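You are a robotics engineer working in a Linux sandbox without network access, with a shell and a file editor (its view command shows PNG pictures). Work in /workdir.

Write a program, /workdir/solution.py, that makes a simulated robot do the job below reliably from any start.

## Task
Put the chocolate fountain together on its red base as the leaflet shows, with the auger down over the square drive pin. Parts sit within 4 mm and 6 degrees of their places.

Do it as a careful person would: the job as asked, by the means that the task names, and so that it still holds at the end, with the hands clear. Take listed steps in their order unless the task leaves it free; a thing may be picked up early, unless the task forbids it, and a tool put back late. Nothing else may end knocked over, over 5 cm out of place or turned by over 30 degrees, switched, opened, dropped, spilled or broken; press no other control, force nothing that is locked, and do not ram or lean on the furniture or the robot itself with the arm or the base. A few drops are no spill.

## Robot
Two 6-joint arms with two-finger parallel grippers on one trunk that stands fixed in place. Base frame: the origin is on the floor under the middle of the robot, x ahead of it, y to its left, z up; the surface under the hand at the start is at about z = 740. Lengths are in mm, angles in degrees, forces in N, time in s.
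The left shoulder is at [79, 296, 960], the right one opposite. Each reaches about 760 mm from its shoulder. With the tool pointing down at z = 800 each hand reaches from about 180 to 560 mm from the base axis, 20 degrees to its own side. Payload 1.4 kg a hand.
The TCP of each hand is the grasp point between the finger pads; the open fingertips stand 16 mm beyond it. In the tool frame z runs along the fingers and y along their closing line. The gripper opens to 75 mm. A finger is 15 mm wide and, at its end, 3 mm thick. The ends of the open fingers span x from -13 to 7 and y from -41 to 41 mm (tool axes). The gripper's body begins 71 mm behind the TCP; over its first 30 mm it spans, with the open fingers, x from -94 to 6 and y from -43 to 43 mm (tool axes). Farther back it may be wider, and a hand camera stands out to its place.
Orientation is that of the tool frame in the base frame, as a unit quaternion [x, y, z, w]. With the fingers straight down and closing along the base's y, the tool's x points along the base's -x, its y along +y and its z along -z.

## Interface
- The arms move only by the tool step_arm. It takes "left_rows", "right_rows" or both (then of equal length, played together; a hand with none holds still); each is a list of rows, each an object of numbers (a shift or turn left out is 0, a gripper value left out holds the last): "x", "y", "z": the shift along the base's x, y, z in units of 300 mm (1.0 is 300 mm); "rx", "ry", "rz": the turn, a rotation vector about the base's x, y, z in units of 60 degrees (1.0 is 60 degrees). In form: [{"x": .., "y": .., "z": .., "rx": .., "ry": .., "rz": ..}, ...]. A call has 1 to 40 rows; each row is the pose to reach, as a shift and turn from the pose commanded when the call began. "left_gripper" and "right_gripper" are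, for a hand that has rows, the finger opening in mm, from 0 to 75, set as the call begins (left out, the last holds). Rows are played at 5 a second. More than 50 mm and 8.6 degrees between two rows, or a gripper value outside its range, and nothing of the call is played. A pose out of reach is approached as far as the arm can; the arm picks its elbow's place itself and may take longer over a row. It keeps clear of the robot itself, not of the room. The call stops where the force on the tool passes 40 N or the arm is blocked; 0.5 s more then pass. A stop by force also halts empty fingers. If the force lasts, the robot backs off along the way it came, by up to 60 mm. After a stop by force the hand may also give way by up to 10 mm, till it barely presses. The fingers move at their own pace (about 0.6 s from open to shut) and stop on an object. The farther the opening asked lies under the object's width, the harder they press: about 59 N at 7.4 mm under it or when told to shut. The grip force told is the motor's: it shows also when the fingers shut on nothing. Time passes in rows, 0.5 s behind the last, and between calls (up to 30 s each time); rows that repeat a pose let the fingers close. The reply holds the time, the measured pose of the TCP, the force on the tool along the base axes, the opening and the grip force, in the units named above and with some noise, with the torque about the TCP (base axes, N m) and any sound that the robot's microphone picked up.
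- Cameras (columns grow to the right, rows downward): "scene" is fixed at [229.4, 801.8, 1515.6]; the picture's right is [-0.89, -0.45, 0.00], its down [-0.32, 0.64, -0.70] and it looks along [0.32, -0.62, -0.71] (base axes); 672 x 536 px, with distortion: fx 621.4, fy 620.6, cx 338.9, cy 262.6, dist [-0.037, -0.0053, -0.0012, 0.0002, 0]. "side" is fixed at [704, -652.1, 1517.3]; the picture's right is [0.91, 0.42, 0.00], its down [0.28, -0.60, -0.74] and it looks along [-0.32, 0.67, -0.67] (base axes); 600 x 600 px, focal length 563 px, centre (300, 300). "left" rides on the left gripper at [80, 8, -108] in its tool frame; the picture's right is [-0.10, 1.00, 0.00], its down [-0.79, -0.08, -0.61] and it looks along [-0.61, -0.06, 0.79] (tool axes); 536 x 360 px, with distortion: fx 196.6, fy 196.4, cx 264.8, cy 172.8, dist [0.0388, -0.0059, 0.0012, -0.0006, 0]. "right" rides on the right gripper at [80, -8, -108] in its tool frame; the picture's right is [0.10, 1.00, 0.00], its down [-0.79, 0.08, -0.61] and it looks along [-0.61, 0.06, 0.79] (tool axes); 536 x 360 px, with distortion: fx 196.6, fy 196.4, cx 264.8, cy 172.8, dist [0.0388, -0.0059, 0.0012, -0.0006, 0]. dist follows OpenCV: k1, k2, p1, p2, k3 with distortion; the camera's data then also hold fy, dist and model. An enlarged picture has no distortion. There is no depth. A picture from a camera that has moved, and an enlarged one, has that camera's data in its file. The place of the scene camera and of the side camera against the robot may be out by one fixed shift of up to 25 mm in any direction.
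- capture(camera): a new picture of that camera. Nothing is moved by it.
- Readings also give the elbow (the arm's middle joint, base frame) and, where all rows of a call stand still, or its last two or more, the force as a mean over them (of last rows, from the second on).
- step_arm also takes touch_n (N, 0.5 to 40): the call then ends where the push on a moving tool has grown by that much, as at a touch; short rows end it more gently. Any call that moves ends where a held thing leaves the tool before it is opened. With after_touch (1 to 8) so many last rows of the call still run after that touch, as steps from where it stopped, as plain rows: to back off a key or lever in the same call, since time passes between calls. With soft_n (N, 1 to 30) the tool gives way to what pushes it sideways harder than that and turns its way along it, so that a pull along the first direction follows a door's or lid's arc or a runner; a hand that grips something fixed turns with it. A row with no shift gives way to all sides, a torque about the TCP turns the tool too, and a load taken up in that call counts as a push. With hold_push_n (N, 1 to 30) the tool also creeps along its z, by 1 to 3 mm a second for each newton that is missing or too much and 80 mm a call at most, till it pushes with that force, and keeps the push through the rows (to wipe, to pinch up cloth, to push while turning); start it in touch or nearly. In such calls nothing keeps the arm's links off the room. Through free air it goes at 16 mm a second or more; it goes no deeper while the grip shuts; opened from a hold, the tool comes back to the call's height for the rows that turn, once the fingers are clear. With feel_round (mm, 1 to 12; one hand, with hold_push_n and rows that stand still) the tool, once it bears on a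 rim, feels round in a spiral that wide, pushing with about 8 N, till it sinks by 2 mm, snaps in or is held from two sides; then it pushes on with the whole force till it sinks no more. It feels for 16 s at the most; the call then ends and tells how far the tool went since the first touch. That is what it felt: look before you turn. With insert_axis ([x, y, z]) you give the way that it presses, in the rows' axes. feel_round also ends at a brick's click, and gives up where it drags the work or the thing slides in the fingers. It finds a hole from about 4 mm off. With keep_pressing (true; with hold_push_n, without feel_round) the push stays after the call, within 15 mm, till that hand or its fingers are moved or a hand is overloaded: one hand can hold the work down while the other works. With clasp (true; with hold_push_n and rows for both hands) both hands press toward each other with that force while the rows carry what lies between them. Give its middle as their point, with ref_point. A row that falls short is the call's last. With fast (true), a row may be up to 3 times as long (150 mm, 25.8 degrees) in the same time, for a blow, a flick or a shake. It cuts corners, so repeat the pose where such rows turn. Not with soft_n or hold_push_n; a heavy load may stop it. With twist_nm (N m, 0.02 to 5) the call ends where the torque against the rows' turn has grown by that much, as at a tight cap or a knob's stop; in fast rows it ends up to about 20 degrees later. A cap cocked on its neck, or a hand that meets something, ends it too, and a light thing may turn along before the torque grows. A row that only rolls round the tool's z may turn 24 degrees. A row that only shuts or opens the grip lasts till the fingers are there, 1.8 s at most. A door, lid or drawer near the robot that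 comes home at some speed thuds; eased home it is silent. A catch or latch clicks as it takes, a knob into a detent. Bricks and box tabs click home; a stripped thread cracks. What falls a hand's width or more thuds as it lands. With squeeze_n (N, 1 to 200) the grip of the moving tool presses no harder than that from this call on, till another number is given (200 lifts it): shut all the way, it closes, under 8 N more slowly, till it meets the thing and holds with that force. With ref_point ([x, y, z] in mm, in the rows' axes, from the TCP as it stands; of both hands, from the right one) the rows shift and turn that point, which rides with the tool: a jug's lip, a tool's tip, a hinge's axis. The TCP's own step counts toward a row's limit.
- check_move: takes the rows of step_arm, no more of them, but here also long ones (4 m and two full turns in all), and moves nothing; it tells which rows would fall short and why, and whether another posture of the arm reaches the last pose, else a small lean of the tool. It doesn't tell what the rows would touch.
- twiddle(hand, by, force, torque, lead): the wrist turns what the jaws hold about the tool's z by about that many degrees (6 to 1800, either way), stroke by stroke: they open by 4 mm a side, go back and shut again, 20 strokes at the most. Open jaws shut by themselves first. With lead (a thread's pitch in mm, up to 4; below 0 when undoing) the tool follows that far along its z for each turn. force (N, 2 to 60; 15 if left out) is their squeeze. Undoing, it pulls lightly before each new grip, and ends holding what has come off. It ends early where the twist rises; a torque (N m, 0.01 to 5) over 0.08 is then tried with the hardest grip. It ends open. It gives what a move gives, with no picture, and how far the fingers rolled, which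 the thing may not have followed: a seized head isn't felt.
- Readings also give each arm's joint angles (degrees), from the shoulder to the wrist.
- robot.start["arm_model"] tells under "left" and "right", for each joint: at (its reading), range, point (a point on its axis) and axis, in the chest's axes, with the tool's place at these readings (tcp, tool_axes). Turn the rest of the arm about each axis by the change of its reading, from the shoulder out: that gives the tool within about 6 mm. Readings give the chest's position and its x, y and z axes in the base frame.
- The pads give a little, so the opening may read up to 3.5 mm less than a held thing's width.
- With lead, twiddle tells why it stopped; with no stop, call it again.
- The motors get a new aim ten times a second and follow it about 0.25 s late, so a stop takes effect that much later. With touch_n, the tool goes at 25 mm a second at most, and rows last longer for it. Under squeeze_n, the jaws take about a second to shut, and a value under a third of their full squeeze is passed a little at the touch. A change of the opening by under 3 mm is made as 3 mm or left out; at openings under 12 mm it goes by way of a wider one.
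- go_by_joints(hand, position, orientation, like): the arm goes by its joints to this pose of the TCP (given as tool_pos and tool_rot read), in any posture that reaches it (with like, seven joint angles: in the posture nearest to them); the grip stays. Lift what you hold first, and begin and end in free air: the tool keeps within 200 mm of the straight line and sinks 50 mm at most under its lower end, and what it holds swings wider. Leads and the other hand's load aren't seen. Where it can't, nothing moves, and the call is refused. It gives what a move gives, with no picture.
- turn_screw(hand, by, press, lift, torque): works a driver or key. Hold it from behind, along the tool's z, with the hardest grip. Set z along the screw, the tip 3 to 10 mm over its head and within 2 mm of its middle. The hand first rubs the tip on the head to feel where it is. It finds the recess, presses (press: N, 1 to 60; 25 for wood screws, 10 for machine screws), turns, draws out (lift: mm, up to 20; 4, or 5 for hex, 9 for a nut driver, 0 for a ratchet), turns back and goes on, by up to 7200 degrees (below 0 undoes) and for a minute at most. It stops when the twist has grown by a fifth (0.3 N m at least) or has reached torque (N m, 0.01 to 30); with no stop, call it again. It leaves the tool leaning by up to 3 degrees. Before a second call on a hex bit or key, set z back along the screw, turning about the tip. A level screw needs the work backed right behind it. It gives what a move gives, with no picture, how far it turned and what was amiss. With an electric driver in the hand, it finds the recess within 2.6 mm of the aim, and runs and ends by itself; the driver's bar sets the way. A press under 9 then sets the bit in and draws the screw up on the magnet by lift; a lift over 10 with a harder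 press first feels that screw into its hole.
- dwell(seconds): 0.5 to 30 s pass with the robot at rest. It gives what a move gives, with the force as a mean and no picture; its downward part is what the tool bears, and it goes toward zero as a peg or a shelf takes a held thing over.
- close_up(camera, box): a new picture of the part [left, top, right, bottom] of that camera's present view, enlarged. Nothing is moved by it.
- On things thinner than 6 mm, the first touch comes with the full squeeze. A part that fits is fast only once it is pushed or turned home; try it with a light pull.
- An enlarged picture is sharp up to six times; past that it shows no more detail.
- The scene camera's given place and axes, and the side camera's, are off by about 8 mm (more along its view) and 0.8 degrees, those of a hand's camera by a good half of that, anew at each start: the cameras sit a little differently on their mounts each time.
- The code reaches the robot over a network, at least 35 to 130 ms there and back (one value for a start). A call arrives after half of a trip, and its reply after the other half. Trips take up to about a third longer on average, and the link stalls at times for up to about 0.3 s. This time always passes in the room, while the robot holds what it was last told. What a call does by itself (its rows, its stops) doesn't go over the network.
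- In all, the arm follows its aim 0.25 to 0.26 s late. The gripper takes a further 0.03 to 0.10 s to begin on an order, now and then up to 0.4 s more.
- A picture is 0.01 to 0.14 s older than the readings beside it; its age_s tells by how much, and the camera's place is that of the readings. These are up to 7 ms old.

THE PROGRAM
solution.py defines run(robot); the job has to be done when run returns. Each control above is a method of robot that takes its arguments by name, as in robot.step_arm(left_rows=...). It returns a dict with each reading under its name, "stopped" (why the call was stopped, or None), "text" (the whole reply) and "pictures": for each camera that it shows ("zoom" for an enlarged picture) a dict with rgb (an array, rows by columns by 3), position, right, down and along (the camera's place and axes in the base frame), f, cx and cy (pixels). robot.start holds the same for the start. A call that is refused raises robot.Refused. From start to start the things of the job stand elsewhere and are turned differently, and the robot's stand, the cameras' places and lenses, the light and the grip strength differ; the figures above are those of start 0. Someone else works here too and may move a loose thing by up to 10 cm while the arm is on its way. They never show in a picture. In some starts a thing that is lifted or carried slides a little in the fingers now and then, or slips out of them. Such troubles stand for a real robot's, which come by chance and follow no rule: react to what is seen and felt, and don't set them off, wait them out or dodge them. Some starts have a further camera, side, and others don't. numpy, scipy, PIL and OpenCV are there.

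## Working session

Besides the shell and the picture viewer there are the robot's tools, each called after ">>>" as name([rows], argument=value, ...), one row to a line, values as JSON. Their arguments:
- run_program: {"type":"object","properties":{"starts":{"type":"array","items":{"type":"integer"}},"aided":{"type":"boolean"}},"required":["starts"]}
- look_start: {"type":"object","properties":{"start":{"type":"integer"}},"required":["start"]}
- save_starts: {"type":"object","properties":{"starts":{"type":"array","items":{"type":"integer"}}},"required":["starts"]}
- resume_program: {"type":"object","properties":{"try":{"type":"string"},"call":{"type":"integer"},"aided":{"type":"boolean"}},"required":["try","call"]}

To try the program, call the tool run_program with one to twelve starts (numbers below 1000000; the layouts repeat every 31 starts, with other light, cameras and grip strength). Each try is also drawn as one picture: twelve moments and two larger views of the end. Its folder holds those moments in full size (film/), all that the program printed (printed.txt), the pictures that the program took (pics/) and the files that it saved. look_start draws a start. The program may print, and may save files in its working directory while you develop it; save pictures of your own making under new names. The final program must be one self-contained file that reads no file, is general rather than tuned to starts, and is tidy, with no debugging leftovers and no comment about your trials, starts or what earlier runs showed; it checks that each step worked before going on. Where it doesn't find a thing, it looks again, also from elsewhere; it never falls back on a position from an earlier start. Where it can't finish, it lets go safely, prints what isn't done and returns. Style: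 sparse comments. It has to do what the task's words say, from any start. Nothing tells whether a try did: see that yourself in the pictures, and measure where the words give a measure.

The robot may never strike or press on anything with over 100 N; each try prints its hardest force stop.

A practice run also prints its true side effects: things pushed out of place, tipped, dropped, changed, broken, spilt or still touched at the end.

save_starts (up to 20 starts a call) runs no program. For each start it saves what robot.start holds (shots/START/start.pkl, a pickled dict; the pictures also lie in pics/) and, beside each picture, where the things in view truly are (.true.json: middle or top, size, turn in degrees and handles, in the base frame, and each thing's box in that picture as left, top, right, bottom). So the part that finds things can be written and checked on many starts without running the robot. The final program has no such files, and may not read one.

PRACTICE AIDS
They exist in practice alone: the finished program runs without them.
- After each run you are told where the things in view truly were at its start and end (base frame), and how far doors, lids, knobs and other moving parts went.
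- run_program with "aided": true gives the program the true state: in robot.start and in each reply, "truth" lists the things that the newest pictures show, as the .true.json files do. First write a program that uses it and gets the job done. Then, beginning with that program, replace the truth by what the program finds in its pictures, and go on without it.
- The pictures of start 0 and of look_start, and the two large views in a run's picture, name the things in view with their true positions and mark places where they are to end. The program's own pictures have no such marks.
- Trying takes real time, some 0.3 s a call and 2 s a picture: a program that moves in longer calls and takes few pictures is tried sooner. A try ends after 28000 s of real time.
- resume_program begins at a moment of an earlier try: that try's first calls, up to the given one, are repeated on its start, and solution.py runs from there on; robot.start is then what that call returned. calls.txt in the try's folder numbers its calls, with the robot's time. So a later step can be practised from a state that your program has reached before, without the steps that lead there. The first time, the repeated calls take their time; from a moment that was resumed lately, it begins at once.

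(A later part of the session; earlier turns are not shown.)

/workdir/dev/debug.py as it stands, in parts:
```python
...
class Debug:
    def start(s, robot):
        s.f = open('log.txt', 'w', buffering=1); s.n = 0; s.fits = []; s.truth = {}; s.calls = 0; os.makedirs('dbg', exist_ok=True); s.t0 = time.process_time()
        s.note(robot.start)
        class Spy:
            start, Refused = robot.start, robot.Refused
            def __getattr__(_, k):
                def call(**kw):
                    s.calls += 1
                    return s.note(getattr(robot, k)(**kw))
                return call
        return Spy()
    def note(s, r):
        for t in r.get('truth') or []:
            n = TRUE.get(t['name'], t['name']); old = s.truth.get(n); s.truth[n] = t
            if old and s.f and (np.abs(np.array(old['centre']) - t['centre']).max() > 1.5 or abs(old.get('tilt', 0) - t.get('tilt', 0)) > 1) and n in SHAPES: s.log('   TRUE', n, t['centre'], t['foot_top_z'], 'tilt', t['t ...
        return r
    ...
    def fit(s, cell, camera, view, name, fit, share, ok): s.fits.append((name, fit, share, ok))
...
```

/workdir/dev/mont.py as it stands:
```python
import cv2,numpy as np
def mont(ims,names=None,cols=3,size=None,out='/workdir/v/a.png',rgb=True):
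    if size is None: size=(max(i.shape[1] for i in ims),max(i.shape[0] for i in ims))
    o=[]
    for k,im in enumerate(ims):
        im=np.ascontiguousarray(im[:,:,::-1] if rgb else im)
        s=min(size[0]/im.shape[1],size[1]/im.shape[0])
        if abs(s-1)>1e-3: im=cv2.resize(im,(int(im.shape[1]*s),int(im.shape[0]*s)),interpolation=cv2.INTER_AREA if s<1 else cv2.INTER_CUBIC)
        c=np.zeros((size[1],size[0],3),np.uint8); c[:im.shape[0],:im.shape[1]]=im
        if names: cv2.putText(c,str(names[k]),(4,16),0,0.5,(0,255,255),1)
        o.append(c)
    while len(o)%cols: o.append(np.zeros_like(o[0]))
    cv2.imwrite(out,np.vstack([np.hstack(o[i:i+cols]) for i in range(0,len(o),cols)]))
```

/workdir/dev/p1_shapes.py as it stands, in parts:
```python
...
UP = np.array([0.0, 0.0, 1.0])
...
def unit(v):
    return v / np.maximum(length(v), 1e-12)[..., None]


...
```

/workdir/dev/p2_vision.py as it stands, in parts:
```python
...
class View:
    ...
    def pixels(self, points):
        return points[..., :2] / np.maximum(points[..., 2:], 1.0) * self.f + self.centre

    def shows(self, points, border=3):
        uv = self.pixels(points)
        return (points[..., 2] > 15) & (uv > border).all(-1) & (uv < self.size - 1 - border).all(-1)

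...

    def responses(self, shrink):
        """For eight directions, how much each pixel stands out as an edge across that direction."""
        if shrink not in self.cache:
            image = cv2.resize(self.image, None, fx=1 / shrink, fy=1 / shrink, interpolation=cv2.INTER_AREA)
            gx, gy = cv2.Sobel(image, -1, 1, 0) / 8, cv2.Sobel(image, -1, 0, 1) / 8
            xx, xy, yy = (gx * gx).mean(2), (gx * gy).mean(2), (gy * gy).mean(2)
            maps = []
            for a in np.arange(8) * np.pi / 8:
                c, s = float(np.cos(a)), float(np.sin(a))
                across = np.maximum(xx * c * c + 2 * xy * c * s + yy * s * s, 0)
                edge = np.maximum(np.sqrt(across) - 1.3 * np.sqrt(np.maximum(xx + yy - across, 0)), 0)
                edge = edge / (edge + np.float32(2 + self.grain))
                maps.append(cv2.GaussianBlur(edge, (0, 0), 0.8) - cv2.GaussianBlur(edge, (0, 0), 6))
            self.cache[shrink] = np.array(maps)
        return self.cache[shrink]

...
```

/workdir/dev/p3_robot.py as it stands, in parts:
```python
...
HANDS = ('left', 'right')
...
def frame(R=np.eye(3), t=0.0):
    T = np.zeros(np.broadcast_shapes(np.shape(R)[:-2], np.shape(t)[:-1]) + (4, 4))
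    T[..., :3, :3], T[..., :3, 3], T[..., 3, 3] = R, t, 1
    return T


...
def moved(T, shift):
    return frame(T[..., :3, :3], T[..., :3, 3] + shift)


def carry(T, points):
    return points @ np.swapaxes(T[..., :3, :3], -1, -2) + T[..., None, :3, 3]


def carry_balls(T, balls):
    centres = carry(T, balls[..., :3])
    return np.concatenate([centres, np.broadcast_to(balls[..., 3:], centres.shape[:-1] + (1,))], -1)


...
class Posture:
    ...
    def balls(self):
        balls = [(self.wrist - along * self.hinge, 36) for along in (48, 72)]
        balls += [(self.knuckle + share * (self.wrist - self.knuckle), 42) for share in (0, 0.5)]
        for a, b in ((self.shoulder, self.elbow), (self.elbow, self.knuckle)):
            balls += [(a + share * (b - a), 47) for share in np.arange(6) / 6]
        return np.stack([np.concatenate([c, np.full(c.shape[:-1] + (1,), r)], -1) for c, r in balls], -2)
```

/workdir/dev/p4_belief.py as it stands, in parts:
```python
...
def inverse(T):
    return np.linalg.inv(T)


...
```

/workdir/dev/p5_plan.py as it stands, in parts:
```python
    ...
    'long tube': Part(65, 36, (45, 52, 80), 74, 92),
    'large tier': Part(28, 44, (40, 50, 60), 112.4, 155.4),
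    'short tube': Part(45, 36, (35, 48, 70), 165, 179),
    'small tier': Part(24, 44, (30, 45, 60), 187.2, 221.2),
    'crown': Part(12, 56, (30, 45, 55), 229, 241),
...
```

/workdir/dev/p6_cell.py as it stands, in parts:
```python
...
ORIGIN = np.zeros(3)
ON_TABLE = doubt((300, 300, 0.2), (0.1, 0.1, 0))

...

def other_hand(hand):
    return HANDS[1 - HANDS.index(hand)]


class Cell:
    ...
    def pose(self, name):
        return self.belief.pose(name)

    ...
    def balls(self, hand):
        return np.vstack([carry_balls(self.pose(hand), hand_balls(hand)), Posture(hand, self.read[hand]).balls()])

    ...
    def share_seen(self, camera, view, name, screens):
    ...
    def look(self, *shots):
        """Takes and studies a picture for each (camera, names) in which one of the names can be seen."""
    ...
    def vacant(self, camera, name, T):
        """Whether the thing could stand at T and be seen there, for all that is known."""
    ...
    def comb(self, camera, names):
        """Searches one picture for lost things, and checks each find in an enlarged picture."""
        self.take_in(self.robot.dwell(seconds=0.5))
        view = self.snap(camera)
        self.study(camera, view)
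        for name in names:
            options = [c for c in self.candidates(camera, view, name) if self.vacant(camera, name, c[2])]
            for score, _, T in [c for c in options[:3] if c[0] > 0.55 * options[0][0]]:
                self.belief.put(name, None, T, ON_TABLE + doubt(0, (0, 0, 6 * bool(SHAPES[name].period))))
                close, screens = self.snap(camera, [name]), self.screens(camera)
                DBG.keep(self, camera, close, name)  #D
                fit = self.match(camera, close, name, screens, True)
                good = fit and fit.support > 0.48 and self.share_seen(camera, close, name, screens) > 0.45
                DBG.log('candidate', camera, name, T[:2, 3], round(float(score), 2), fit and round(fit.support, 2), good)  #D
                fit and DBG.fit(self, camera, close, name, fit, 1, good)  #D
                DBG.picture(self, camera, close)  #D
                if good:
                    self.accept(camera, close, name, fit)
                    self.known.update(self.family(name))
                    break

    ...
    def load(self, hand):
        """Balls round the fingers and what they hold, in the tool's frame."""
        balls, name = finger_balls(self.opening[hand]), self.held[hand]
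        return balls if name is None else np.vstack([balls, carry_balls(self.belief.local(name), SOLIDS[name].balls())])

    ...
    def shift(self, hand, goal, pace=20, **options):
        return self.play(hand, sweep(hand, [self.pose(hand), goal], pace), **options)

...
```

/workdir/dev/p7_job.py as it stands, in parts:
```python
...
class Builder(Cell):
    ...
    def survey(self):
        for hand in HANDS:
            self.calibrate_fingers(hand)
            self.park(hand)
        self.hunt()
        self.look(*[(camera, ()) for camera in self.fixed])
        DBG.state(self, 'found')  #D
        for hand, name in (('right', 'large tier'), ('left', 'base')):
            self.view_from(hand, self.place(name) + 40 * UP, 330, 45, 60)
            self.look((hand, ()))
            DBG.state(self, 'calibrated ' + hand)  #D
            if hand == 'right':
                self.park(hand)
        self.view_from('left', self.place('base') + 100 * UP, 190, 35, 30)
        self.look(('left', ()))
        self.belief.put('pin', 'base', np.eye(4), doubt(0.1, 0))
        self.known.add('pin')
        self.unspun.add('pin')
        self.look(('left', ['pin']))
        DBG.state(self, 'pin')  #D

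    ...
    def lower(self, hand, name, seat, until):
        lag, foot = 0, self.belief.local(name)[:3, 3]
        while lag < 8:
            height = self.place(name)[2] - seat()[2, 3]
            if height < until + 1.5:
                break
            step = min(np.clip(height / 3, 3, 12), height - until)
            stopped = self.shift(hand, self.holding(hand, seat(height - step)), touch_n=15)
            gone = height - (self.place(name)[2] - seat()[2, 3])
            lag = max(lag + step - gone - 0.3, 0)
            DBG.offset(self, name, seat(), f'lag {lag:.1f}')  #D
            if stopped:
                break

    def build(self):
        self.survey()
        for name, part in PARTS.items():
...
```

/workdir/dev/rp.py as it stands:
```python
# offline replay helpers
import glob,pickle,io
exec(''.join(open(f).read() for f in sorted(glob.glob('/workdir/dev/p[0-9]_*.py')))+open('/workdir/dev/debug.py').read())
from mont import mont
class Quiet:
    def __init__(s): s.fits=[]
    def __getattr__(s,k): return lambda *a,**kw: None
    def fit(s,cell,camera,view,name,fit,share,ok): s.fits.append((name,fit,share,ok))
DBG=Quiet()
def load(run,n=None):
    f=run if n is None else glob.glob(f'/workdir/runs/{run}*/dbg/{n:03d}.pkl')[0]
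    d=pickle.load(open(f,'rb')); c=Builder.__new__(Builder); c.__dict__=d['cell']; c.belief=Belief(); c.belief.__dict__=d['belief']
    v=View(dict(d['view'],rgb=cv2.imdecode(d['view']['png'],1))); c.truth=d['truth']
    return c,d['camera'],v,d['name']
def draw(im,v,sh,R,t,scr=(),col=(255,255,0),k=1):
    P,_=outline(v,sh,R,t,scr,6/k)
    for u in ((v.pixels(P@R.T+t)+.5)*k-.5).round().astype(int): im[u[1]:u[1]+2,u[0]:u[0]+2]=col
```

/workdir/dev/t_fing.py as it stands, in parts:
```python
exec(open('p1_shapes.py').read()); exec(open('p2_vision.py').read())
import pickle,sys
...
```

```bash
cd /workdir/dev; python3 - <<'E'
import re
def sub(f,a,b):
    s=open(f).read(); assert s.count(a)==1,(f,a,s.count(a)); open(f,'w').write(s.replace(a,b))
sub('p2_vision.py',"    def responses(self, shrink):",'''    def redness(self, points):
        x, y = np.round(self.pixels(points[self.shows(points)])).astype(int).T
        colours = self.image[y, x] + 3
        return np.percentile((colours[:, 0] - colours[:, 2]) / colours.sum(1), 70) if len(x) else 0.0

    def responses(self, shrink):''')
sub('p6_cell.py',"ON_TABLE = ","""# a ring on the top face (radius, height) and the range of its redness
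PAINT = {'base': (42, 70, 0.3, 1.0), 'peg block': (24, 12, 0.08, 0.35)}
ON_TABLE = """)
sub('p6_cell.py',"def other_hand(hand):",'''def ring(radius, z, count=16):
    angles = np.arange(count) * 2 * np.pi / count
    return np.c_[radius * np.cos(angles), radius * np.sin(angles), z + 0 * angles]


def painted(view, name, T):
    """Whether the thing's colour shows at its pose T in the camera's frame."""
    if name not in PAINT:
        return True
    radius, z, low, high = PAINT[name]
    return low < view.redness(carry(T, ring(radius, z))) < high


def other_hand(hand):''')
sub('p6_cell.py',"good = fit and fit.support > 0.48 and self.share_seen(camera, close, name, screens) > 0.45",
 "good = fit and fit.support > LEAST_SUPPORT.get(name, 0.48) and painted(close, name, frame(fit.R, fit.t)) \\\n                    and self.share_seen(camera, close, name, screens) > 0.45")
sub('p6_cell.py',"ON_TABLE = ","LEAST_SUPPORT = {'base': 0.3, 'peg block': 0.3, 'leaflet': 0.56}\nON_TABLE = ")
sub('p6_cell.py',"if self.vacant(camera, name, c[2])]","if self.vacant(camera, name, c[2])\n                       and painted(view, name, inverse(self.pose(f'{camera} camera')) @ c[2])]")
sub('p3_robot.py',"""        for a, b in ((self.shoulder, self.elbow), (self.elbow, self.knuckle)):
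            balls += [(a + share * (b - a), 47) for share in np.arange(6) / 6]
""","""        ahead = unit(self.knuckle - self.elbow)
        corner = self.elbow + 14 * ahead + 58 * np.cross(ahead, self.side)
        for a, b in ((self.shoulder, self.elbow), (self.elbow, self.knuckle), (corner, self.knuckle)):
            balls += [(a + share * (b - a), 47) for share in np.arange(6) / 6]
""")
sub('p5_plan.py',"112.4, 155.4","114, 155.4")
sub('p5_plan.py',"187.2, 221.2","189, 221.2")
sub('p7_job.py',"        self.look((hand, ()))\n        if name not in","        self.look((hand, ()))\n        if name == 'auger':\n            self.unspun.add(name)\n        if name not in")
sub('p7_job.py',"""            if stopped:
                break

""","""            if stopped:
                break
        self.shift(hand, moved(self.pose(hand), UP * 0.6 * lag))

""")
sub('debug.py',"                    return s.note(getattr(robot, k)(**kw))","""                    r = s.note(getattr(robot, k)(**kw))
                    if 'left_tool_pos' in r: pickle.dump((s.calls, k, kw, {a: b for a, b in r.items() if a != 'pictures'}), s.rec); s.rec.flush()
                    return r""")
sub('debug.py',"        s.note(robot.start)","        s.note(robot.start); s.rec = open('moves.pkl', 'wb'); pickle.dump((0, 'start', {}, {a: b for a, b in robot.start.items() if a != 'pictures'}), s.rec)")
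E
cat > z5.py <<'E'
exec(open('rp.py').read())
ims=[]
for r,n in(('008_start27',13),('009',1),('009',53),('009',52)):
    c,cam,v,_=load(r,n); im=v.rgb.copy()
    for h in HANDS:
        for b in carry_balls(inverse(c.pose(cam+' camera')),c.balls(h)):
            if b[2]>50: cv2.circle(im,tuple(int(x) for x in v.pixels(b[:3])),int(b[3]*v.f/b[2]),(255,255,0),1)
    ims.append(im)
mont(ims,list(range(4)),cols=2,size=(600,480))
E
python3 build.py; grep ' x1.0' ../runs/008_start27/log.txt | head -4; grep -E 'scene x1.0|side x1.0' ../runs/009*/log.txt | head -4
```

```text
1453 lines
  6 pic 0 scene x1.0 
 21 pic 14 side x1.0 le84/72/s2n20 bo47/100/s3n5 shtu65/100/s3n2 lotu58/100/s2n1 cr55/39/s1n1
 27 pic 19 scene x1.0 !bo81/100/s6n3 au77/95/s2n5 le80/100/s1n3 lotu69/100/s1n1 lati63/100/s0n0 pebl63/94/s1n2 shtu65/100/s1n0 smti50/100/s0n0 cr61/100/s0n0
 31 pic 22 side x1.0 le82/72/s3n5 bo43/100/s1n1 au78/96/s1n1 shtu66/100/s1n1 lotu58/100/s1n0 pebl76/96/s0n0 cr60/21/s0n0
  6 pic 0 scene x1.0 
 17 pic 10 side x1.0 ba76/92/s1n12 au73/100/s1n4 le75/74/s3n8 lati71/89/s1n2 pebl64/96/s2n1 shtu71/100/s1n2 lotu53/60/s1n0 smti65/56/s1n1 cr65/100/s1n0
 21 pic 12 scene x1.0 le84/62/s1n5 ba73/100/s1n1 bo47/100/s3n2 lati78/100/s0n1 au82/98/s0n2 smti82/100/s1n1 lotu64/100/s1n0 pebl71/93/s1n0 shtu70/100/s0n0 cr83/100/s0n0
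 21 pic 13 side x1.0 bo64/100/s5n2 ba69/91/s1n1 au74/96/s1n1 le72/74/s2n2 lati77/84/s0n1 pebl70/84/s1n0 shtu73/100/s0n1 lotu59/60/s0n0 smti51/62/s1n0 cr64/100/s1n0
```

```bash
cd /workdir/dev; sed -i "s/(('008_start27',13),('009',1),('009',53),('009',52))/(('008_start27',14),('008_start27',19),('009',12),('009',13))/" z5.py; python3 z5.py
```

```text
(no output)
```

View /workdir/v/a.png

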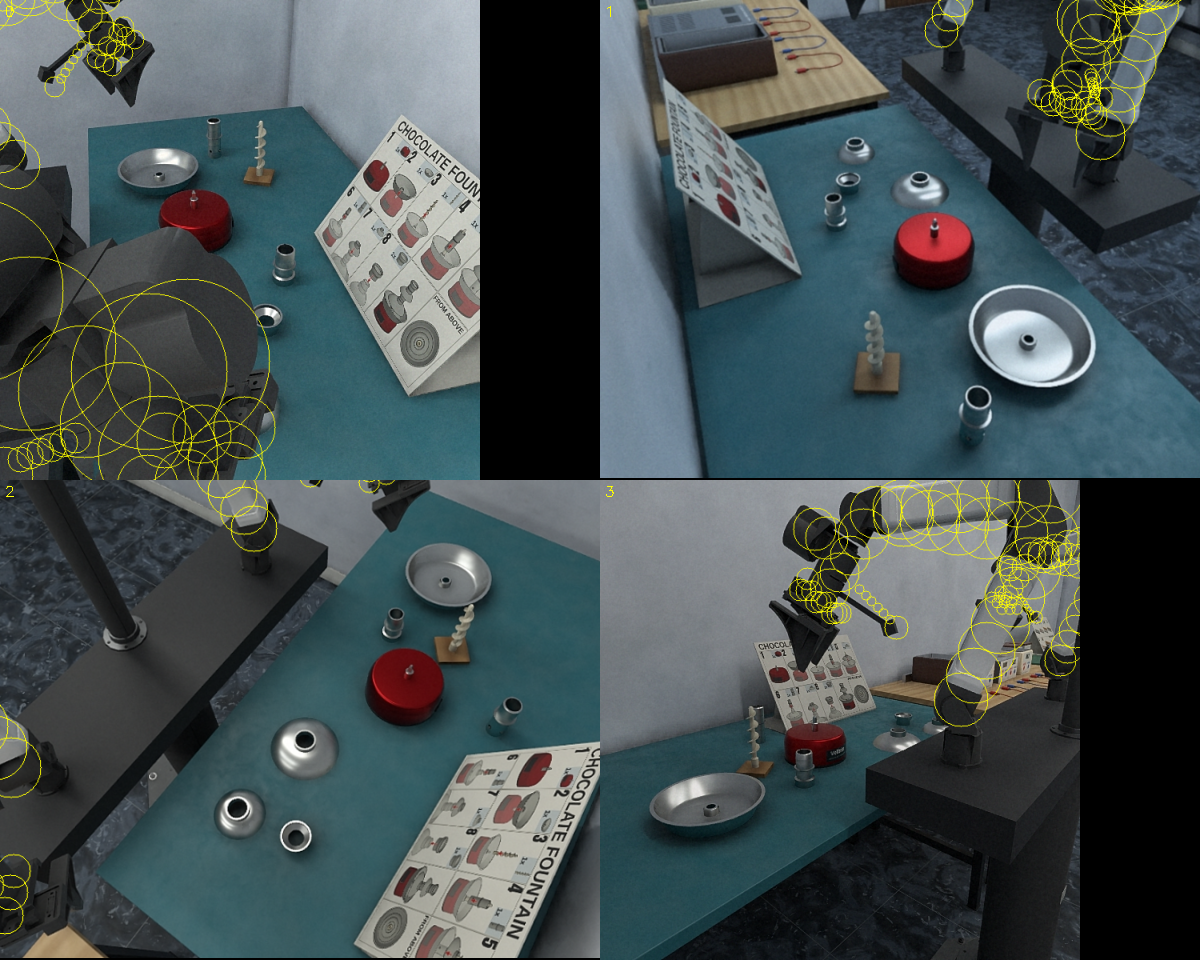

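```bash
cd /workdir/dev; cat > z5.py <<'E'
exec(open('rp.py').read())
ims=[]
for r,n,box_ in(('009',13,(180,0,420,240)),('008_start27',14,(0,240,360,600))):
    c,cam,v,_=load(r,n); k=720/(box_[2]-box_[0]); im=cv2.resize(v.rgb[box_[1]:box_[3],box_[0]:box_[2]],(720,720),interpolation=cv2.INTER_CUBIC); im=(255*(im/255)**.6).astype(np.uint8)
    for h in HANDS:
        for b in carry_balls(inverse(c.pose(cam+' camera')),c.balls(h)):
            if b[2]>50: cv2.circle(im,tuple(int(x) for x in (v.pixels(b[:3])-box_[:2])*k),int(k*b[3]*v.f/b[2]),(255,255,0),1)
    ims.append(im)
mont(ims,list(range(2)),cols=2,size=(720,720))
E
python3 z5.py
```

```text
(no output)
```

View /workdir/v/a.png

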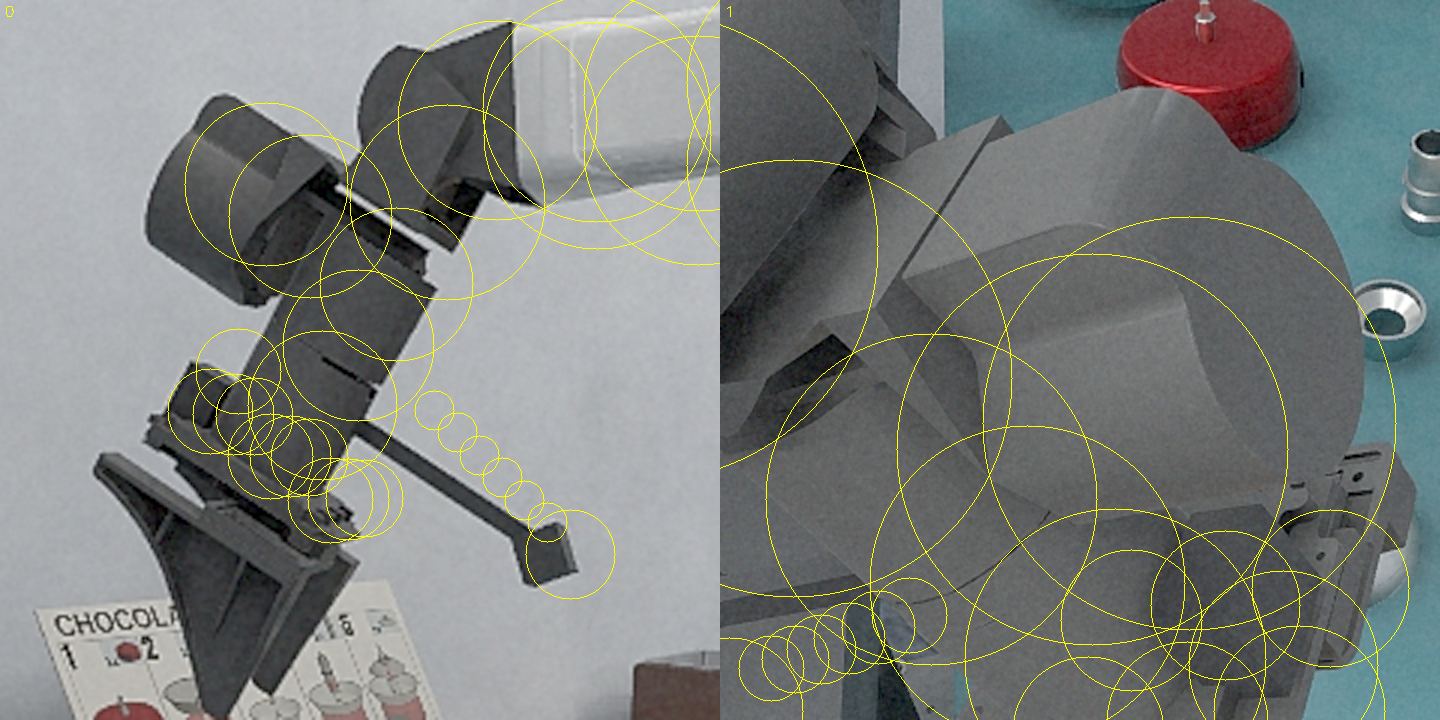

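>>> run_program(starts=[4,8,11,13,19,27], aided=true)

```text
start 4: the program ran to its end; ended at 582 s after 596 calls; force stops 0; side effects: none; picture: runs/010_start4/film.png
truly, at the start (base frame, mm): fountain base middle [336.0, 207.0, 795.0], turned -13.0 degrees; fountain bowl middle [351.0, 459.0, 760.0], turned -83.0 degrees; fountain auger middle [491.0, 271.0, 825.0], turned -80.0 degrees; long tower tube middle [519.0, 390.0, 792.0], turned -85.0 degrees; large fountain tier middle [473.0, -165.0, 760.0], turned 91.0 degrees; short tower tube middle [608.0, 343.0, 778.0], turned 52.0 degrees; small fountain tier middle [323.0, -28.0, 758.0], turned 95.0 degrees; fountain crown middle [523.0, 65.0, 755.0], turned -113.0 degrees; peg block middle [491.0, 271.0, 755.0], turned -80.0 degrees
truly, at the end (base frame, mm): fountain base middle [336.0, 207.0, 795.0], turned -13.0 degrees; fountain bowl middle [336.0, 207.0, 830.0], turned -125.0 degrees; fountain auger middle [336.0, 207.0, 905.0], turned -103.0 degrees; long tower tube middle [337.0, 206.0, 866.0], turned -93.0 degrees; large fountain tier middle [337.0, 207.0, 874.0], turned 132.0 degrees; short tower tube middle [336.0, 206.0, 943.0], turned 33.0 degrees; small fountain tier middle [335.0, 207.0, 947.0], turned 127.0 degrees; fountain crown middle [335.0, 206.0, 984.0], turned -136.0 degrees; peg block middle [490.0, 270.0, 755.0], turned -80.0 degrees

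start 8: the program ran to its end; ended at 457 s after 447 calls; force stops 0; side effects: none; picture: runs/010_start8/film.png
truly, at the start (base frame, mm): fountain base middle [392.0, 319.0, 795.0], turned 176.0 degrees; fountain bowl middle [332.0, 549.0, 760.0], turned -105.0 degrees; fountain auger middle [510.0, 526.0, 825.0], turned -86.0 degrees; long tower tube middle [555.0, 645.0, 792.0], turned 59.0 degrees; large fountain tier middle [314.0, 127.0, 760.0], turned -96.0 degrees; short tower tube middle [543.0, 417.0, 778.0], turned -14.0 degrees; small fountain tier middle [504.0, -47.0, 758.0], turned 37.0 degrees; fountain crown middle [536.0, 213.0, 755.0], turned -70.0 degrees; peg block middle [510.0, 526.0, 755.0], turned -86.0 degrees
truly, at the end (base frame, mm): fountain base middle [392.0, 320.0, 795.0], turned 176.0 degrees; fountain bowl middle [393.0, 321.0, 830.0], turned -158.0 degrees; fountain auger middle [393.0, 320.0, 905.0], turned -96.0 degrees; long tower tube middle [394.0, 320.0, 866.0], turned 22.0 degrees; large fountain tier middle [394.0, 320.0, 874.0], turned -35.0 degrees; short tower tube middle [394.0, 320.0, 943.0], turned 7.0 degrees; small fountain tier middle [501.0, -44.0, 758.0], turned 38.0 degrees; fountain crown middle [536.0, 213.0, 755.0], turned -70.0 degrees; fountain leaflet middle [765.0, 131.0, 873.0], turned -87.0 degrees; red plug middle [404.0, -685.0, 747.0], turned -90.0 degrees; red lead middle [297.0, -750.0, 743.0]
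the left arm was stopped: stopped in row 1 (left hand): the held thing left the tool; the commanded pose is now the measured one

start 11: the program ran to its end; ended at 553 s after 561 calls; force stops 0; side effects: none; picture: runs/010_start11/film.png
truly, at the start (base frame, mm): fountain base middle [402.0, 197.0, 795.0], turned -31.0 degrees; fountain bowl middle [396.0, 481.0, 760.0], turned -90.0 degrees; fountain auger middle [720.0, 225.0, 825.0], turned -109.0 degrees; long tower tube middle [568.0, 373.0, 792.0], turned -9.0 degrees; large fountain tier middle [359.0, -5.0, 760.0], turned -85.0 degrees; short tower tube middle [569.0, 287.0, 778.0], turned 62.0 degrees; small fountain tier middle [477.0, -175.0, 758.0], turned -154.0 degrees; fountain crown middle [531.0, -54.0, 755.0], turned 160.0 degrees
truly, at the end (base frame, mm): fountain base middle [402.0, 197.0, 795.0], turned -31.0 degrees; fountain bowl middle [402.0, 196.0, 830.0], turned -136.0 degrees; fountain auger middle [402.0, 196.0, 905.0], turned -121.0 degrees; long tower tube middle [403.0, 196.0, 866.0], turned -15.0 degrees; large fountain tier middle [402.0, 195.0, 874.0], turned -56.0 degrees; short tower tube middle [403.0, 198.0, 943.0], turned 72.0 degrees; small fountain tier middle [414.0, 196.0, 970.0], turned -98.0 degrees; fountain crown middle [479.0, 181.0, 866.0], turned -112.0 degrees

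start 13: the program ran to its end; ended at 46 s after 37 calls; force stops 0; side effects: none; picture: runs/010_start13/film.png
truly, at the start (base frame, mm): fountain base middle [403.0, 240.0, 795.0], turned -98.0 degrees; fountain bowl middle [447.0, 468.0, 760.0], turned 84.0 degrees; fountain auger middle [719.0, 332.0, 825.0], turned -89.0 degrees; long tower tube middle [685.0, 496.0, 792.0], turned -89.0 degrees; large fountain tier middle [394.0, 53.0, 760.0], turned -97.0 degrees; short tower tube middle [544.0, 12.0, 778.0], turned 44.0 degrees; small fountain tier middle [390.0, -121.0, 758.0], turned -166.0 degrees; fountain crown middle [583.0, 194.0, 755.0], turned 131.0 degrees
truly, at the end (base frame, mm): fountain base middle [403.0, 240.0, 795.0], turned -98.0 degrees; fountain bowl middle [496.0, 418.0, 760.0], turned 84.0 degrees; fountain auger middle [719.0, 332.0, 825.0], turned -89.0 degrees; long tower tube middle [685.0, 496.0, 792.0], turned -89.0 degrees; large fountain tier middle [394.0, 53.0, 760.0], turned -97.0 degrees; short tower tube middle [544.0, 12.0, 778.0], turned 44.0 degrees; small fountain tier middle [390.0, -121.0, 758.0], turned -166.0 degrees; fountain crown middle [583.0, 194.0, 755.0], turned 131.0 degrees; peg block middle [719.0, 332.0, 755.0], turned -89.0 degrees
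the bowl is not where it was

start 19: the program ran to its end; ended at 342 s after 353 calls; force stops 0; side effects: ft short is still touched; picture: runs/010_start19/film.png
truly, at the start (base frame, mm): fountain base middle [519.0, 280.0, 795.0], turned -79.0 degrees; fountain bowl middle [448.0, 532.0, 760.0], turned 85.0 degrees; fountain auger middle [670.0, 390.0, 825.0], turned -101.0 degrees; long tower tube middle [601.0, 527.0, 792.0], turned 32.0 degrees; large fountain tier middle [535.0, 89.0, 760.0], turned 0.0 degrees; short tower tube middle [714.0, 235.0, 778.0], turned 3.0 degrees; small fountain tier middle [441.0, -136.0, 758.0], turned -145.0 degrees; fountain crown middle [410.0, 1.0, 755.0], turned -158.0 degrees; peg block middle [670.0, 390.0, 755.0], turned -101.0 degrees
truly, at the end (base frame, mm): fountain base middle [519.0, 280.0, 795.0], turned -79.0 degrees; fountain bowl middle [519.0, 280.0, 830.0], turned 50.0 degrees; fountain auger middle [519.0, 279.0, 905.0], turned -79.0 degrees; long tower tube middle [519.0, 280.0, 866.0], turned 9.0 degrees; large fountain tier middle [520.0, 280.0, 874.0], turned 11.0 degrees; short tower tube middle [710.0, 235.0, 805.0], turned 3.0 degrees; small fountain tier middle [441.0, -136.0, 758.0], turned -145.0 degrees; fountain crown middle [410.0, 1.0, 755.0], turned -158.0 degrees; peg block middle [667.0, 388.0, 755.0], turned -101.0 degrees; fountain leaflet middle [743.0, -93.0, 873.0], turned -95.0 degrees
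no free way for the left arm

start 27: the program ran to its end; ended at 554 s after 553 calls; force stops 0; side effects: ft short on the floor; picture: runs/010_start27/film.png
truly, at the start (base frame, mm): fountain base middle [420.0, 271.0, 795.0], turned -94.0 degrees; fountain bowl middle [368.0, 517.0, 760.0], turned -91.0 degrees; fountain auger middle [619.0, 462.0, 825.0], turned -117.0 degrees; long tower tube middle [533.0, 610.0, 792.0], turned 129.0 degrees; large fountain tier middle [339.0, 49.0, 760.0], turned -125.0 degrees; short tower tube middle [558.0, 83.0, 778.0], turned -102.0 degrees; small fountain tier middle [418.0, -170.0, 758.0], turned 179.0 degrees; fountain crown middle [488.0, -28.0, 755.0], turned 166.0 degrees; peg block middle [619.0, 462.0, 755.0], turned -117.0 degrees
truly, at the end (base frame, mm): fountain base middle [490.0, 288.0, 795.0], turned -96.0 degrees; fountain bowl middle [306.0, 258.0, 760.0], turned -140.0 degrees; fountain auger middle [357.0, 291.0, 774.0], turned -72.0 degrees; long tower tube middle [328.0, 217.0, 765.0], turned -42.0 degrees; large fountain tier middle [402.0, 268.0, 818.0], turned -74.0 degrees; short tower tube middle [-1692.0, -3429.0, 22.0], turned 60.0 degrees; small fountain tier middle [281.0, 290.0, 762.0], turned -156.0 degrees; fountain crown middle [434.0, 262.0, 851.0], turned -139.0 degrees; peg block middle [615.0, 460.0, 755.0], turned -117.0 degrees
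```

```bash
cd /workdir/runs; echo S8; tail -8 010_start8/log.txt | cut -c1-200; echo S13; tail -9 010_start13/log.txt | cut -c1-200; echo S27; grep -n -B6 -A16 -m1 'TRUE base' 010_start27/log.txt | cut -c1-170; echo S19; tail -8 010_start19/log.txt | cut -c1-150; grep -A1 ===== 010_start19/log.txt | tail -2
```

```text
S8
443 inhand [25.6  0.  31.1] tilt [44.8 -0. ] spin 37.8
444    TRUE small tier [500.0, -44.0, 761.0] [740.0, 783.0] tilt 3 yaw 38.0
444  mv l 4r [-0.  0. 38.] err [-4.7  4.5 -7.4] [0.7 1.  0.1] F [-1  0 -2] op 43.2
445    TRUE small tier [501.0, -44.0, 758.0] [740.0, 776.0] tilt 0 yaw 38.0
446 pic 141 left x2.6 !smti13/94/s2n16
446 inhand [25.6  0.  31.1] tilt [44.8 -0. ] spin 37.8
447  mv l 31r [-104.9  363.   243.6] err [ 103.6 -362.8 -233.9] [ -0.  -0. -41.] F [ 3 -3 -2] op 0.0 STOP stopped in row 1 (left hand): the held thing left the tool; the commanded pose is now the meas
447 END cpu 49
S13
 32 STATE pin cpu 12 auger [ 2.1  5.3 -0.1] yaw -84.6; base [ 3.6  5.1 -0.3]; bowl [3.8 3.8 0.1]; crown [3.9 5.3 0.2]; large tier [4.4 5.4 0. ]; leaflet [-16.9   4.8  -0.2] yaw 4.2; long tube [2.1 4.3
 32 ===== bowl
 32 plan -0.0 (60, 50)
 33    TRUE bowl [486.0, 428.0, 760.0] [740.0, 780.0] tilt 0 yaw 84.0
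 33  mv l 11r [ 21.6 197.9 -93.1] err [ 0.8 -0.5  0.8] [-0.  -0.1  0. ] F [-2 -2  0] op 75.1
 34    TRUE bowl [496.0, 418.0, 760.0] [740.0, 780.0] tilt 0 yaw 84.0
 35 pic 17 left x1.0 !bo11/93/s2n8 ba51/31/s1n8 le71/49/s2n4 lotu53/97/s3n2 !pebl54/54/s0n1 cr55/35/s0n1
 37 pic 18 left x2.3 !pebl38/20/s0n1
 37 END cpu 13
S27
28- 21 pic 12 right x1.0 lati66/100/s2n14 !ba73/100/s5n6 le47/39/s2n6 smti61/61/s3n5 !bo18/29/s1n1 !au23/90/s2n1 !shtu17/35/s0n0 cr54/100/s2n1 lotu37/100/s3n1 !pebl48/86/
29- 21 STATE calibrated right cpu 10 auger [-11.1  10.1  -0. ] yaw -120.2; base [-12.4  12.3   0.1]; bowl [-10.1  11.4   0. ]; crown [-12.9  13.2   0.1]; large tier [-12.
30- 22  mv r 18r [  49.4 -392.8   93.5] err [ 0.5  0.5 -1.8] [-0.1  0.5  1. ] F [0 0 0] op 74.9
31- 23  mv l 8r [  -5.9 -136.6  -80.2] err [-0.9  2.3  0.4] [ 0.2 -0.5  1.2] F [-2  0  0] op 74.9
32- 25 pic 13 left x1.0 ba78/100/s3n15 bo59/98/s2n9 lati67/100/s1n5 le70/45/s2n4 lotu57/100/s1n1 !pebl73/45/s0n0 smti72/88/s2n1 shtu77/41/s1n0 cr63/100/s1n1
33- 25 STATE calibrated left cpu 11 auger [-9.9  4.5 -0. ] yaw -120.1; base [-10.8   6.6   0.1]; bowl [-8.5  5.8  0. ]; crown [-11.1   7.4   0.1]; large tier [-10.9   7.2
34: 26    TRUE base [489.0, 288.0, 795.0] [740.0, 850.0] tilt 0 yaw -96.0
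35- 26  mv l 4r [ 96.1 -22.5 -28.2] err [ 1.  -0.2  0.2] [ 0.4 -0.3 -0.8] F [4 0 1] op 74.9
36- 28 pic 14 left x1.0 !ba8/65/s1n5 bo84/20/s1n6 lati56/26/s1n4 au64/100/s1n2 le79/71/s1n4 lotu50/44/s2n1 pebl73/94/s0n1 shtu63/100/s1n1 cr60/100/s2n1
37- 30 pic 15 left x6.0 !ba3/29/s2n5 !pi3/100/s0n4
38- 30 STATE pin cpu 11 auger [-10.    4.8  -0. ] yaw -118.6; base [-79.7 -10.4   0.1]; bowl [-8.6  5.7  0. ]; crown [-10.7   7.4   0.2]; large tier [-10.6   7.1  -0.1]; 
39- 30 ===== bowl
40- 30 plan -0.1 (60, 50)
41- 31  mv l 12r [-55.4 213.2 -89.2] err [0.7 0.2 3.1] [ 0.2 -0.5 -0.1] F [1 0 2] op 74.9
42- 33 pic 16 left x1.0 bo69/92/s2n14 au61/45/s1n2 lotu62/77/s0n1 pebl83/80/s0n1
43- 35 pic 17 left x2.3 bo71/92/s1n14 pebl53/23/s1n1
44- 36  mv l 4r [ 31.   49.3 -43.2] err [ 0.7 -1.5 -0.4] [-0.1  0.2  0.1] F [-1 -1  0] op 74.9
45- 38 pic 18 left x1.3 bo75/80/s3n15 au75/65/s2n4 lotu63/52/s0n1 pebl68/88/s1n2
46- 39  mv l 1r [-2.1  6.3 -7.1] err [-0.1  0.1 -0.1] [-0.2  0.1 -0. ] F [0 0 1] op 74.9
47- 40  mv l 1r [-0.3  0.3  0.3] err [-0.1  0.8 -1.5] [-0.2 -0.2  0.2] F [1 1 0] op 74.9
48- 41  mv l 1r [ 0.1 -0.6 -3.6] err [1.4 0.1 3.3] [ 0.2 -0.4 -0.2] F [0 0 1] op 74.9
49- 42  mv l 1r [-1.4 -0.2 -3.1] err [ 0.   0.4 -0.9] [0.1 0.  0.1] F [0 0 0] op 74.9
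50- 43  mv l 1r [-0.  -0.3  0.8] err [ 0.3 -0.1 -0.7] [ 0.   0.  -0.1] F [ 0 -1  0] op 74.9
S19
350  mv l 5r [0. 0. 0.] err [ 1.5 -0.2  1.6] [-0.2 -0.2  0. ] F [0 1 1] op 35.1
350 inhand [46.6  0.  39. ] tilt [56.  0.] spin -30.2
351    TRUE short tube [710.0, 235.0, 803.0] [765.0, 842.0] tilt 2 yaw 3.0
351  mv l 4r [ 0.  0. 38.] err [ -4.2   0.1 -12.1] [0.4 1.5 0. ] F [-7  2  0] op 35.1
352    TRUE short tube [710.0, 235.0, 805.0] [766.0, 843.0] tilt 2 yaw 3.0
353 pic 114 left x2.1 shtu77/98/s1n19
353 inhand [46.7  0.  37.8] tilt [56.2 -0.2] spin -30.2
353 END cpu 39
325 ===== short tube
325 plan -2.9 (25, 70)
```

```bash
cd /workdir/runs; awk '/===== small/,/===== crown/' 010_start11/log.txt | grep -v ' mv l 1r.*op 74' | cut -c1-150 | grep -v 'mv l 1r'; grep -h inhand 010_start{4,8,11,19,27}/log.txt | paste - - | awk '{print}' | cut -c1-140
```

```text
435 ===== small tier
435 plan -0.0 (60, 50)
436  mv r 20r [ -24.5 -495.   -25.9] err [3.3 1.1 2.8] [ 0.1 -0.2  0.8] F [ 2 -1  3] op 75.1
437  mv l 19r [  66.4 -336.2 -200.8] err [-2.2  2.1  1.9] [-0.   0.3  0.2] F [-2  3  1] op 74.8
439 pic 143 left x1.0 le80/48/s3n7 smti75/100/s1n5 cr63/100/s1n5
441 pic 144 left x4.0 smti86/100/s2n12
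442  mv l 4r [ 36.3 -41.3 -37.7] err [ 0.  -2.4  0.6] [-0.5 -0.5 -0. ] F [-3  4  0] op 74.8
444 pic 145 left x2.9 smti84/100/s2n14
450 pic 146 left x3.2 smti83/100/s2n14
453 grip miss [-0.5  0.6  0.2]
454  mv l 5r [ 0. -0.  0.] err [ 0.6 -0.7  1.1] [ 0.1  0.1 -0.1] F [ 0 -1  0] op 42.6
454 inhand [28.  0. 30.] tilt [48.  0.] spin 45.1
455    TRUE small tier [475.0, -171.0, 786.0] [767.0, 805.0] tilt 1 yaw -154.0
455  mv l 4r [ 0. -0. 38.] err [-2.8  2.8 -9.4] [ 0.8  0.7 -0.1] F [-1  2  0] op 42.6
457 pic 147 left x2.8 smti85/100/s1n22
457 inhand [26.9 -0.  29.6] tilt [48.   0.1] spin 45.1
458    TRUE small tier [395.0, 193.0, 1044.0] [1026.0, 1063.0] tilt 1 yaw -125.0
458  mv l 31r [-82.7 365.3 246.4] err [ 0.9 -4.   8.1] [-0.1 -0.2  0.3] F [1 0 0] op 42.6
459  mv r 21r [-16.4 496.    5.1] err [-3.6 -1.7 -4.6] [-0.3  0.2 -0.2] F [-2 -3 -2] op 75.1
461 pic 148 right x1.0 bo89/34/s2n8 lati76/70/s2n3 smti79/97/s1n6 le76/29/s2n4 shtu48/100/s2n2 pebl77/100/s0n2
466 pic 149 left x3.0 smti80/100/s0n19 le94/20/s1n8
466 pic 150 right x1.9 bo86/32/s4n6 lati75/68/s3n4 smti86/97/s2n7 shtu39/100/s2n3 pebl74/94/s1n2
466 pic 151 scene x3.8 !bo35/54/s9n3 lati81/76/s1n3 smti85/76/s1n9 !shtu53/85/s8n5
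466 pic 152 side x4.6 !bo22/36/s7n2 lati88/48/s2n3 smti84/21/s1n5
466   off [-6.6 -3.  96.4] rot [-0.5 -0.3 -0.1] sd [0.25, 0.3, 0.29] 
467    TRUE small tier [402.0, 196.0, 1011.0] [992.0, 1030.0] tilt 1 yaw -125.0
467  mv l 2r [  6.5   2.9 -35.4] err [0.2 0.4 2.8] [-0.2 -0.5  0.2] F [ 0 -1  0] op 42.3
468    TRUE small tier [401.0, 196.0, 1006.0] [988.0, 1024.0] tilt 0 yaw -126.0
471   off [-0.3 -0.2 59. ] rot [-0.   0.2 -0.4] sd [0.53, 0.55, 0.55] 
476 pic 153 left x3.0 smti78/100/s0n19 !le92/28/s6n7 !pebl84/25/s3n3
476 pic 154 right x2.2 !bo84/32/s5n6 lati74/68/s2n5 smti67/95/s1n6 !shtu33/99/s2n3 pebl74/72/s1n2
476 pic 155 scene x4.4 !bo34/54/s10n3 lati82/76/s1n3 smti86/76/s1n9 shtu52/53/s3n4
476 pic 156 side x4.9 !bo43/29/s7n3 lati90/45/s2n3 smti86/19/s1n5
476   off [ 0.2  0.5 58.3] rot [-0.   0.3 -0.5] sd [0.22, 0.27, 0.26] 
477   off [ 0.2 -0.1 59.7] rot [-0.   0.1 -0.5] sd [0.29, 0.33, 0.32] 
478    TRUE small tier [401.0, 196.0, 993.0] [975.0, 1012.0] tilt 0 yaw -125.0
478   off [-1.  -0.  47.2] rot [ 0.   0.  -0.1] sd [0.4, 0.43, 0.42] lag 0.0
479    TRUE small tier [403.0, 195.0, 987.0] [969.0, 1005.0] tilt 0 yaw -125.0
479   off [ 0.9 -0.8 40.3] rot [-0.1 -0.3  0.2] sd [0.47, 0.49, 0.49] lag 1.8
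480    TRUE small tier [402.0, 195.0, 982.0] [964.0, 1001.0] tilt 0 yaw -125.0
480   off [ 0.4  0.1 36.2] rot [-0.   0.2  0.3] sd [0.52, 0.55, 0.54] lag 0.0
486 pic 157 left x3.0 smti78/100/s0n19 pebl82/49/s2n5
486 pic 158 right x2.4 !bo85/32/s6n7 lati76/68/s2n6 smti72/85/s1n8 !shtu31/65/s2n2 pebl70/55/s0n2
486 pic 159 scene x4.8 !bo31/50/s11n3 lati81/76/s2n3 smti84/75/s1n9 shtu50/31/s2n3
486 pic 160 side x5.2 !bo47/22/s7n3 lati92/33/s2n3 smti89/19/s1n5
486   off [ 0.6 -0.9 34.9] rot [0.1 0.2 0.1] sd [0.2, 0.25, 0.25] 
487   off [-0.4 -0.  35. ] rot [0.1 0.2 0.3] sd [0.26, 0.3, 0.3] 
488    TRUE small tier [406.0, 194.0, 981.0] [962.0, 1001.0] tilt 1 yaw -125.0
488   off [ 5.1 -1.9 34.3] rot [-0.4 -2.  -0.1] sd [0.38, 0.41, 0.4] lag 10.7
489    TRUE short tube [401.0, 198.0, 943.0] [902.0, 983.0] tilt 5 yaw 71.0
489    TRUE small tier [403.0, 195.0, 980.0] [962.0, 999.0] tilt 0 yaw -125.0
494 pic 161 left x3.0 smti78/100/s0n18 !le41/17/s6n4 pebl84/38/s1n4
494 pic 162 right x2.5 !bo83/32/s7n6 lati77/68/s1n6 smti72/84/s0n7 !shtu30/65/s1n2 pebl68/51/s1n2
494 pic 163 scene x4.9 !bo29/49/s11n3 lati82/73/s2n3 smti83/76/s1n9 shtu48/28/s2n2
494 pic 164 side x5.2 !bo46/22/s7n3 lati93/33/s2n3 smti87/19/s1n5
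494   off [ 1.5 -1.4 32.5] rot [-0.1 -0.5 -0.3] sd [0.2, 0.25, 0.24] 
495    TRUE small tier [401.0, 196.0, 973.0] [917.0, 1029.0] tilt 42 yaw -130.0
495  mv l 5r [ 0.  0. -0.] err [-0.   0.1  1.3] [-0.  -0.1  0.1] F [0 0 1] op 75.1
496  mv l 4r [-23.9   7.4  70. ] err [ 1.1  1.6 -1. ] [0.1 0.2 0. ] F [ 0  0 -1] op 75.1
501 pic 165 left x3.6 !smti9/53/s2n10 !shtu6/38/s0n5 pebl48/78/s2n5
501 pic 166 right x2.7 !bo84/32/s8n7 lati77/68/s1n6 !smti13/84/s1n6 !shtu26/42/s2n2 pebl67/35/s1n2
501 pic 167 scene x6.0 !bo39/28/s8n3 lati73/40/s2n3 !smti13/82/s2n9 !shtu27/37/s4n3
501 pic 168 side x6.0 lati92/21/s2n2 !smti12/51/s6n7
501   off [ 0. -0. -0.] rot [-0. -0.  0.] sd [0.4, 0.4, 3.01] 
501 STATE small tier cpu 55 auger [  5.7 -23.1  -0.3] yaw -120.4; base [  4.8 -24.    0.1]; bowl [  4.7 -23.9   0.4]; crown [  1.7 -24.8   0.3]; large
501 ===== crown
 50 inhand [11.2  0.  19.2] tilt [26.7 -0. ] spin -29.8	 53 inhand [11.2  0.2 19.8] tilt [26.7 -0.6] spin -29.8
135 inhand [50.7  0.  58.6] tilt [44.1 -0. ] spin -90.8	138 inhand [50.4 -1.  59.3] tilt [44.2  0.6] spin -91.8
209 inhand [61.5  0.  49.8] tilt [56.7  0. ] spin -7.5	212 inhand [61.9 -0.3 50.9] tilt [56.8  0.2] spin -7.5
300 inhand [27.5  0.  30.6] tilt [51.7  0. ] spin 60.6	303 inhand [28.   0.  30.8] tilt [51.7 -0.1] spin 60.6
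388 inhand [42.5  0.  44.2] tilt [47. -0.] spin -0.1	391 inhand [42.6 -0.1 45.2] tilt [47.  0.] spin -0.1
469 inhand [23.9  0.  31.4] tilt [44.7 -0. ] spin 52.5	472 inhand [24.5 -0.2 31.5] tilt [44.5  0.3] spin 52.5
547 inhand [17.2  0.  24. ] tilt [38.6 -0. ] spin -8.0	550 inhand [17.6  0.  24.8] tilt [38.7 -0.1] spin -8.0
 54 inhand [11.9  0.  19.8] tilt [29.7 -0. ] spin -60.2	 57 inhand [10.9 -0.  19.4] tilt [29.7  0.3] spin -60.2
121 inhand [60.3  0.  47.5] tilt [57.  0.] spin -105.8	124 inhand [60.1 -1.2 46. ] tilt [57.2  0.9] spin -108.2
182 inhand [64.5  0.  46. ] tilt [59.8 -0. ] spin -37.6	185 inhand [63.4 -0.2 45. ] tilt [60.   0.1] spin -37.6
272 inhand [30.1  0.  31.4] tilt [51.9 -0. ] spin 59.7	275 inhand [29.1 -0.1 30.5] tilt [51.7  0. ] spin 59.7
354 inhand [32.7  0.  51. ] tilt [34.8  0. ] spin 15.1	357 inhand [32.3  0.3 49.9] tilt [34.9 -0.4] spin 15.1
443 inhand [25.6  0.  31.1] tilt [44.8 -0. ] spin 37.8	446 inhand [25.6  0.  31.1] tilt [44.8 -0. ] spin 37.8
 49 inhand [10.1  0.  19.7] tilt [29.8 -0. ] spin -30.2	 52 inhand [10.1  0.2 19.3] tilt [29.8 -0.1] spin -30.2
131 inhand [58.   0.  47.3] tilt [56.8 -0. ] spin -113.3	134 inhand [57.1 -0.9 46.1] tilt [56.6  0.5] spin -113.6
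198 inhand [65.8  0.  42.7] tilt [63.1  0. ] spin 7.3	201 inhand [64.8  0.5 41.7] tilt [62.9 -0.4] spin 7.3
282 inhand [30.5  0.  30.7] tilt [52.1 -0. ] spin 45.2	285 inhand [29.3  0.  30.1] tilt [52.  -0.1] spin 45.2
368 inhand [33.5  0.  50.6] tilt [37.3 -0. ] spin 22.7	371 inhand [33.4  0.4 49.5] tilt [37.1 -0.5] spin 22.7
454 inhand [28.  0. 30.] tilt [48.  0.] spin 45.1	457 inhand [26.9 -0.  29.6] tilt [48.   0.1] spin 45.1
517 inhand [16.8  0.  22.4] tilt [44.6  0. ] spin 30.0	520 inhand [15.9  0.  21.5] tilt [44.3  0. ] spin 30.0
 48 inhand [13.1  0.  20.3] tilt [29.7 -0. ] spin -29.7	 51 inhand [12.9  0.  19.5] tilt [29.5 -0.1] spin -29.7
108 inhand [52.8  0.  52.4] tilt [50.9  0. ] spin -90.3	111 inhand [51.9 -1.2 51.2] tilt [50.7  0.6] spin -91.0
167 inhand [65.8  0.  43.3] tilt [63.3  0. ] spin -22.2	170 inhand [64.9 -0.2 42.3] tilt [63.2  0. ] spin -22.2
255 inhand [30.9  0.  29.7] tilt [55.4 -0. ] spin 15.0	258 inhand [29.7 -0.1 29.3] tilt [55.   0.1] spin 15.0
350 inhand [46.6  0.  39. ] tilt [56.  0.] spin -30.2	353 inhand [46.7  0.  37.8] tilt [56.2 -0.2] spin -30.2
 47 inhand [11.2  0.  19.6] tilt [27.2  0. ] spin -45.1	 50 inhand [10.   0.1 19.7] tilt [27.1 -0.3] spin -45.1
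118 inhand [60.5  0.  47.6] tilt [56.9  0. ] spin -102.6	121 inhand [59.9 -1.  47.1] tilt [56.8  0.8] spin -103.2
183 inhand [67.1  0.  42.2] tilt [63.1  0. ] spin -37.6	186 inhand [65.4 -0.4 43. ] tilt [63.1  0.3] spin -37.6
278 inhand [31.7  0.  31.1] tilt [52.2  0. ] spin 52.7	281 inhand [32.2  0.3 29.7] tilt [52.3 -0.5] spin 52.7
352 inhand [40.8  0.  45.1] tilt [46.9  0. ] spin 7.0	355 inhand [39.8  0.1 44.7] tilt [46.8 -0.1] spin 7.0
437 inhand [24.7  0.  31.1] tilt [44.8 -0. ] spin 52.7	440 inhand [24.1 -0.1 30.1] tilt [45.1  0.1] spin 52.7
509 inhand [16.4  0.  22.3] tilt [44.8 -0. ] spin 37.3	512 inhand [16.6  0.  21.8] tilt [44.7 -0. ] spin 37.3
```

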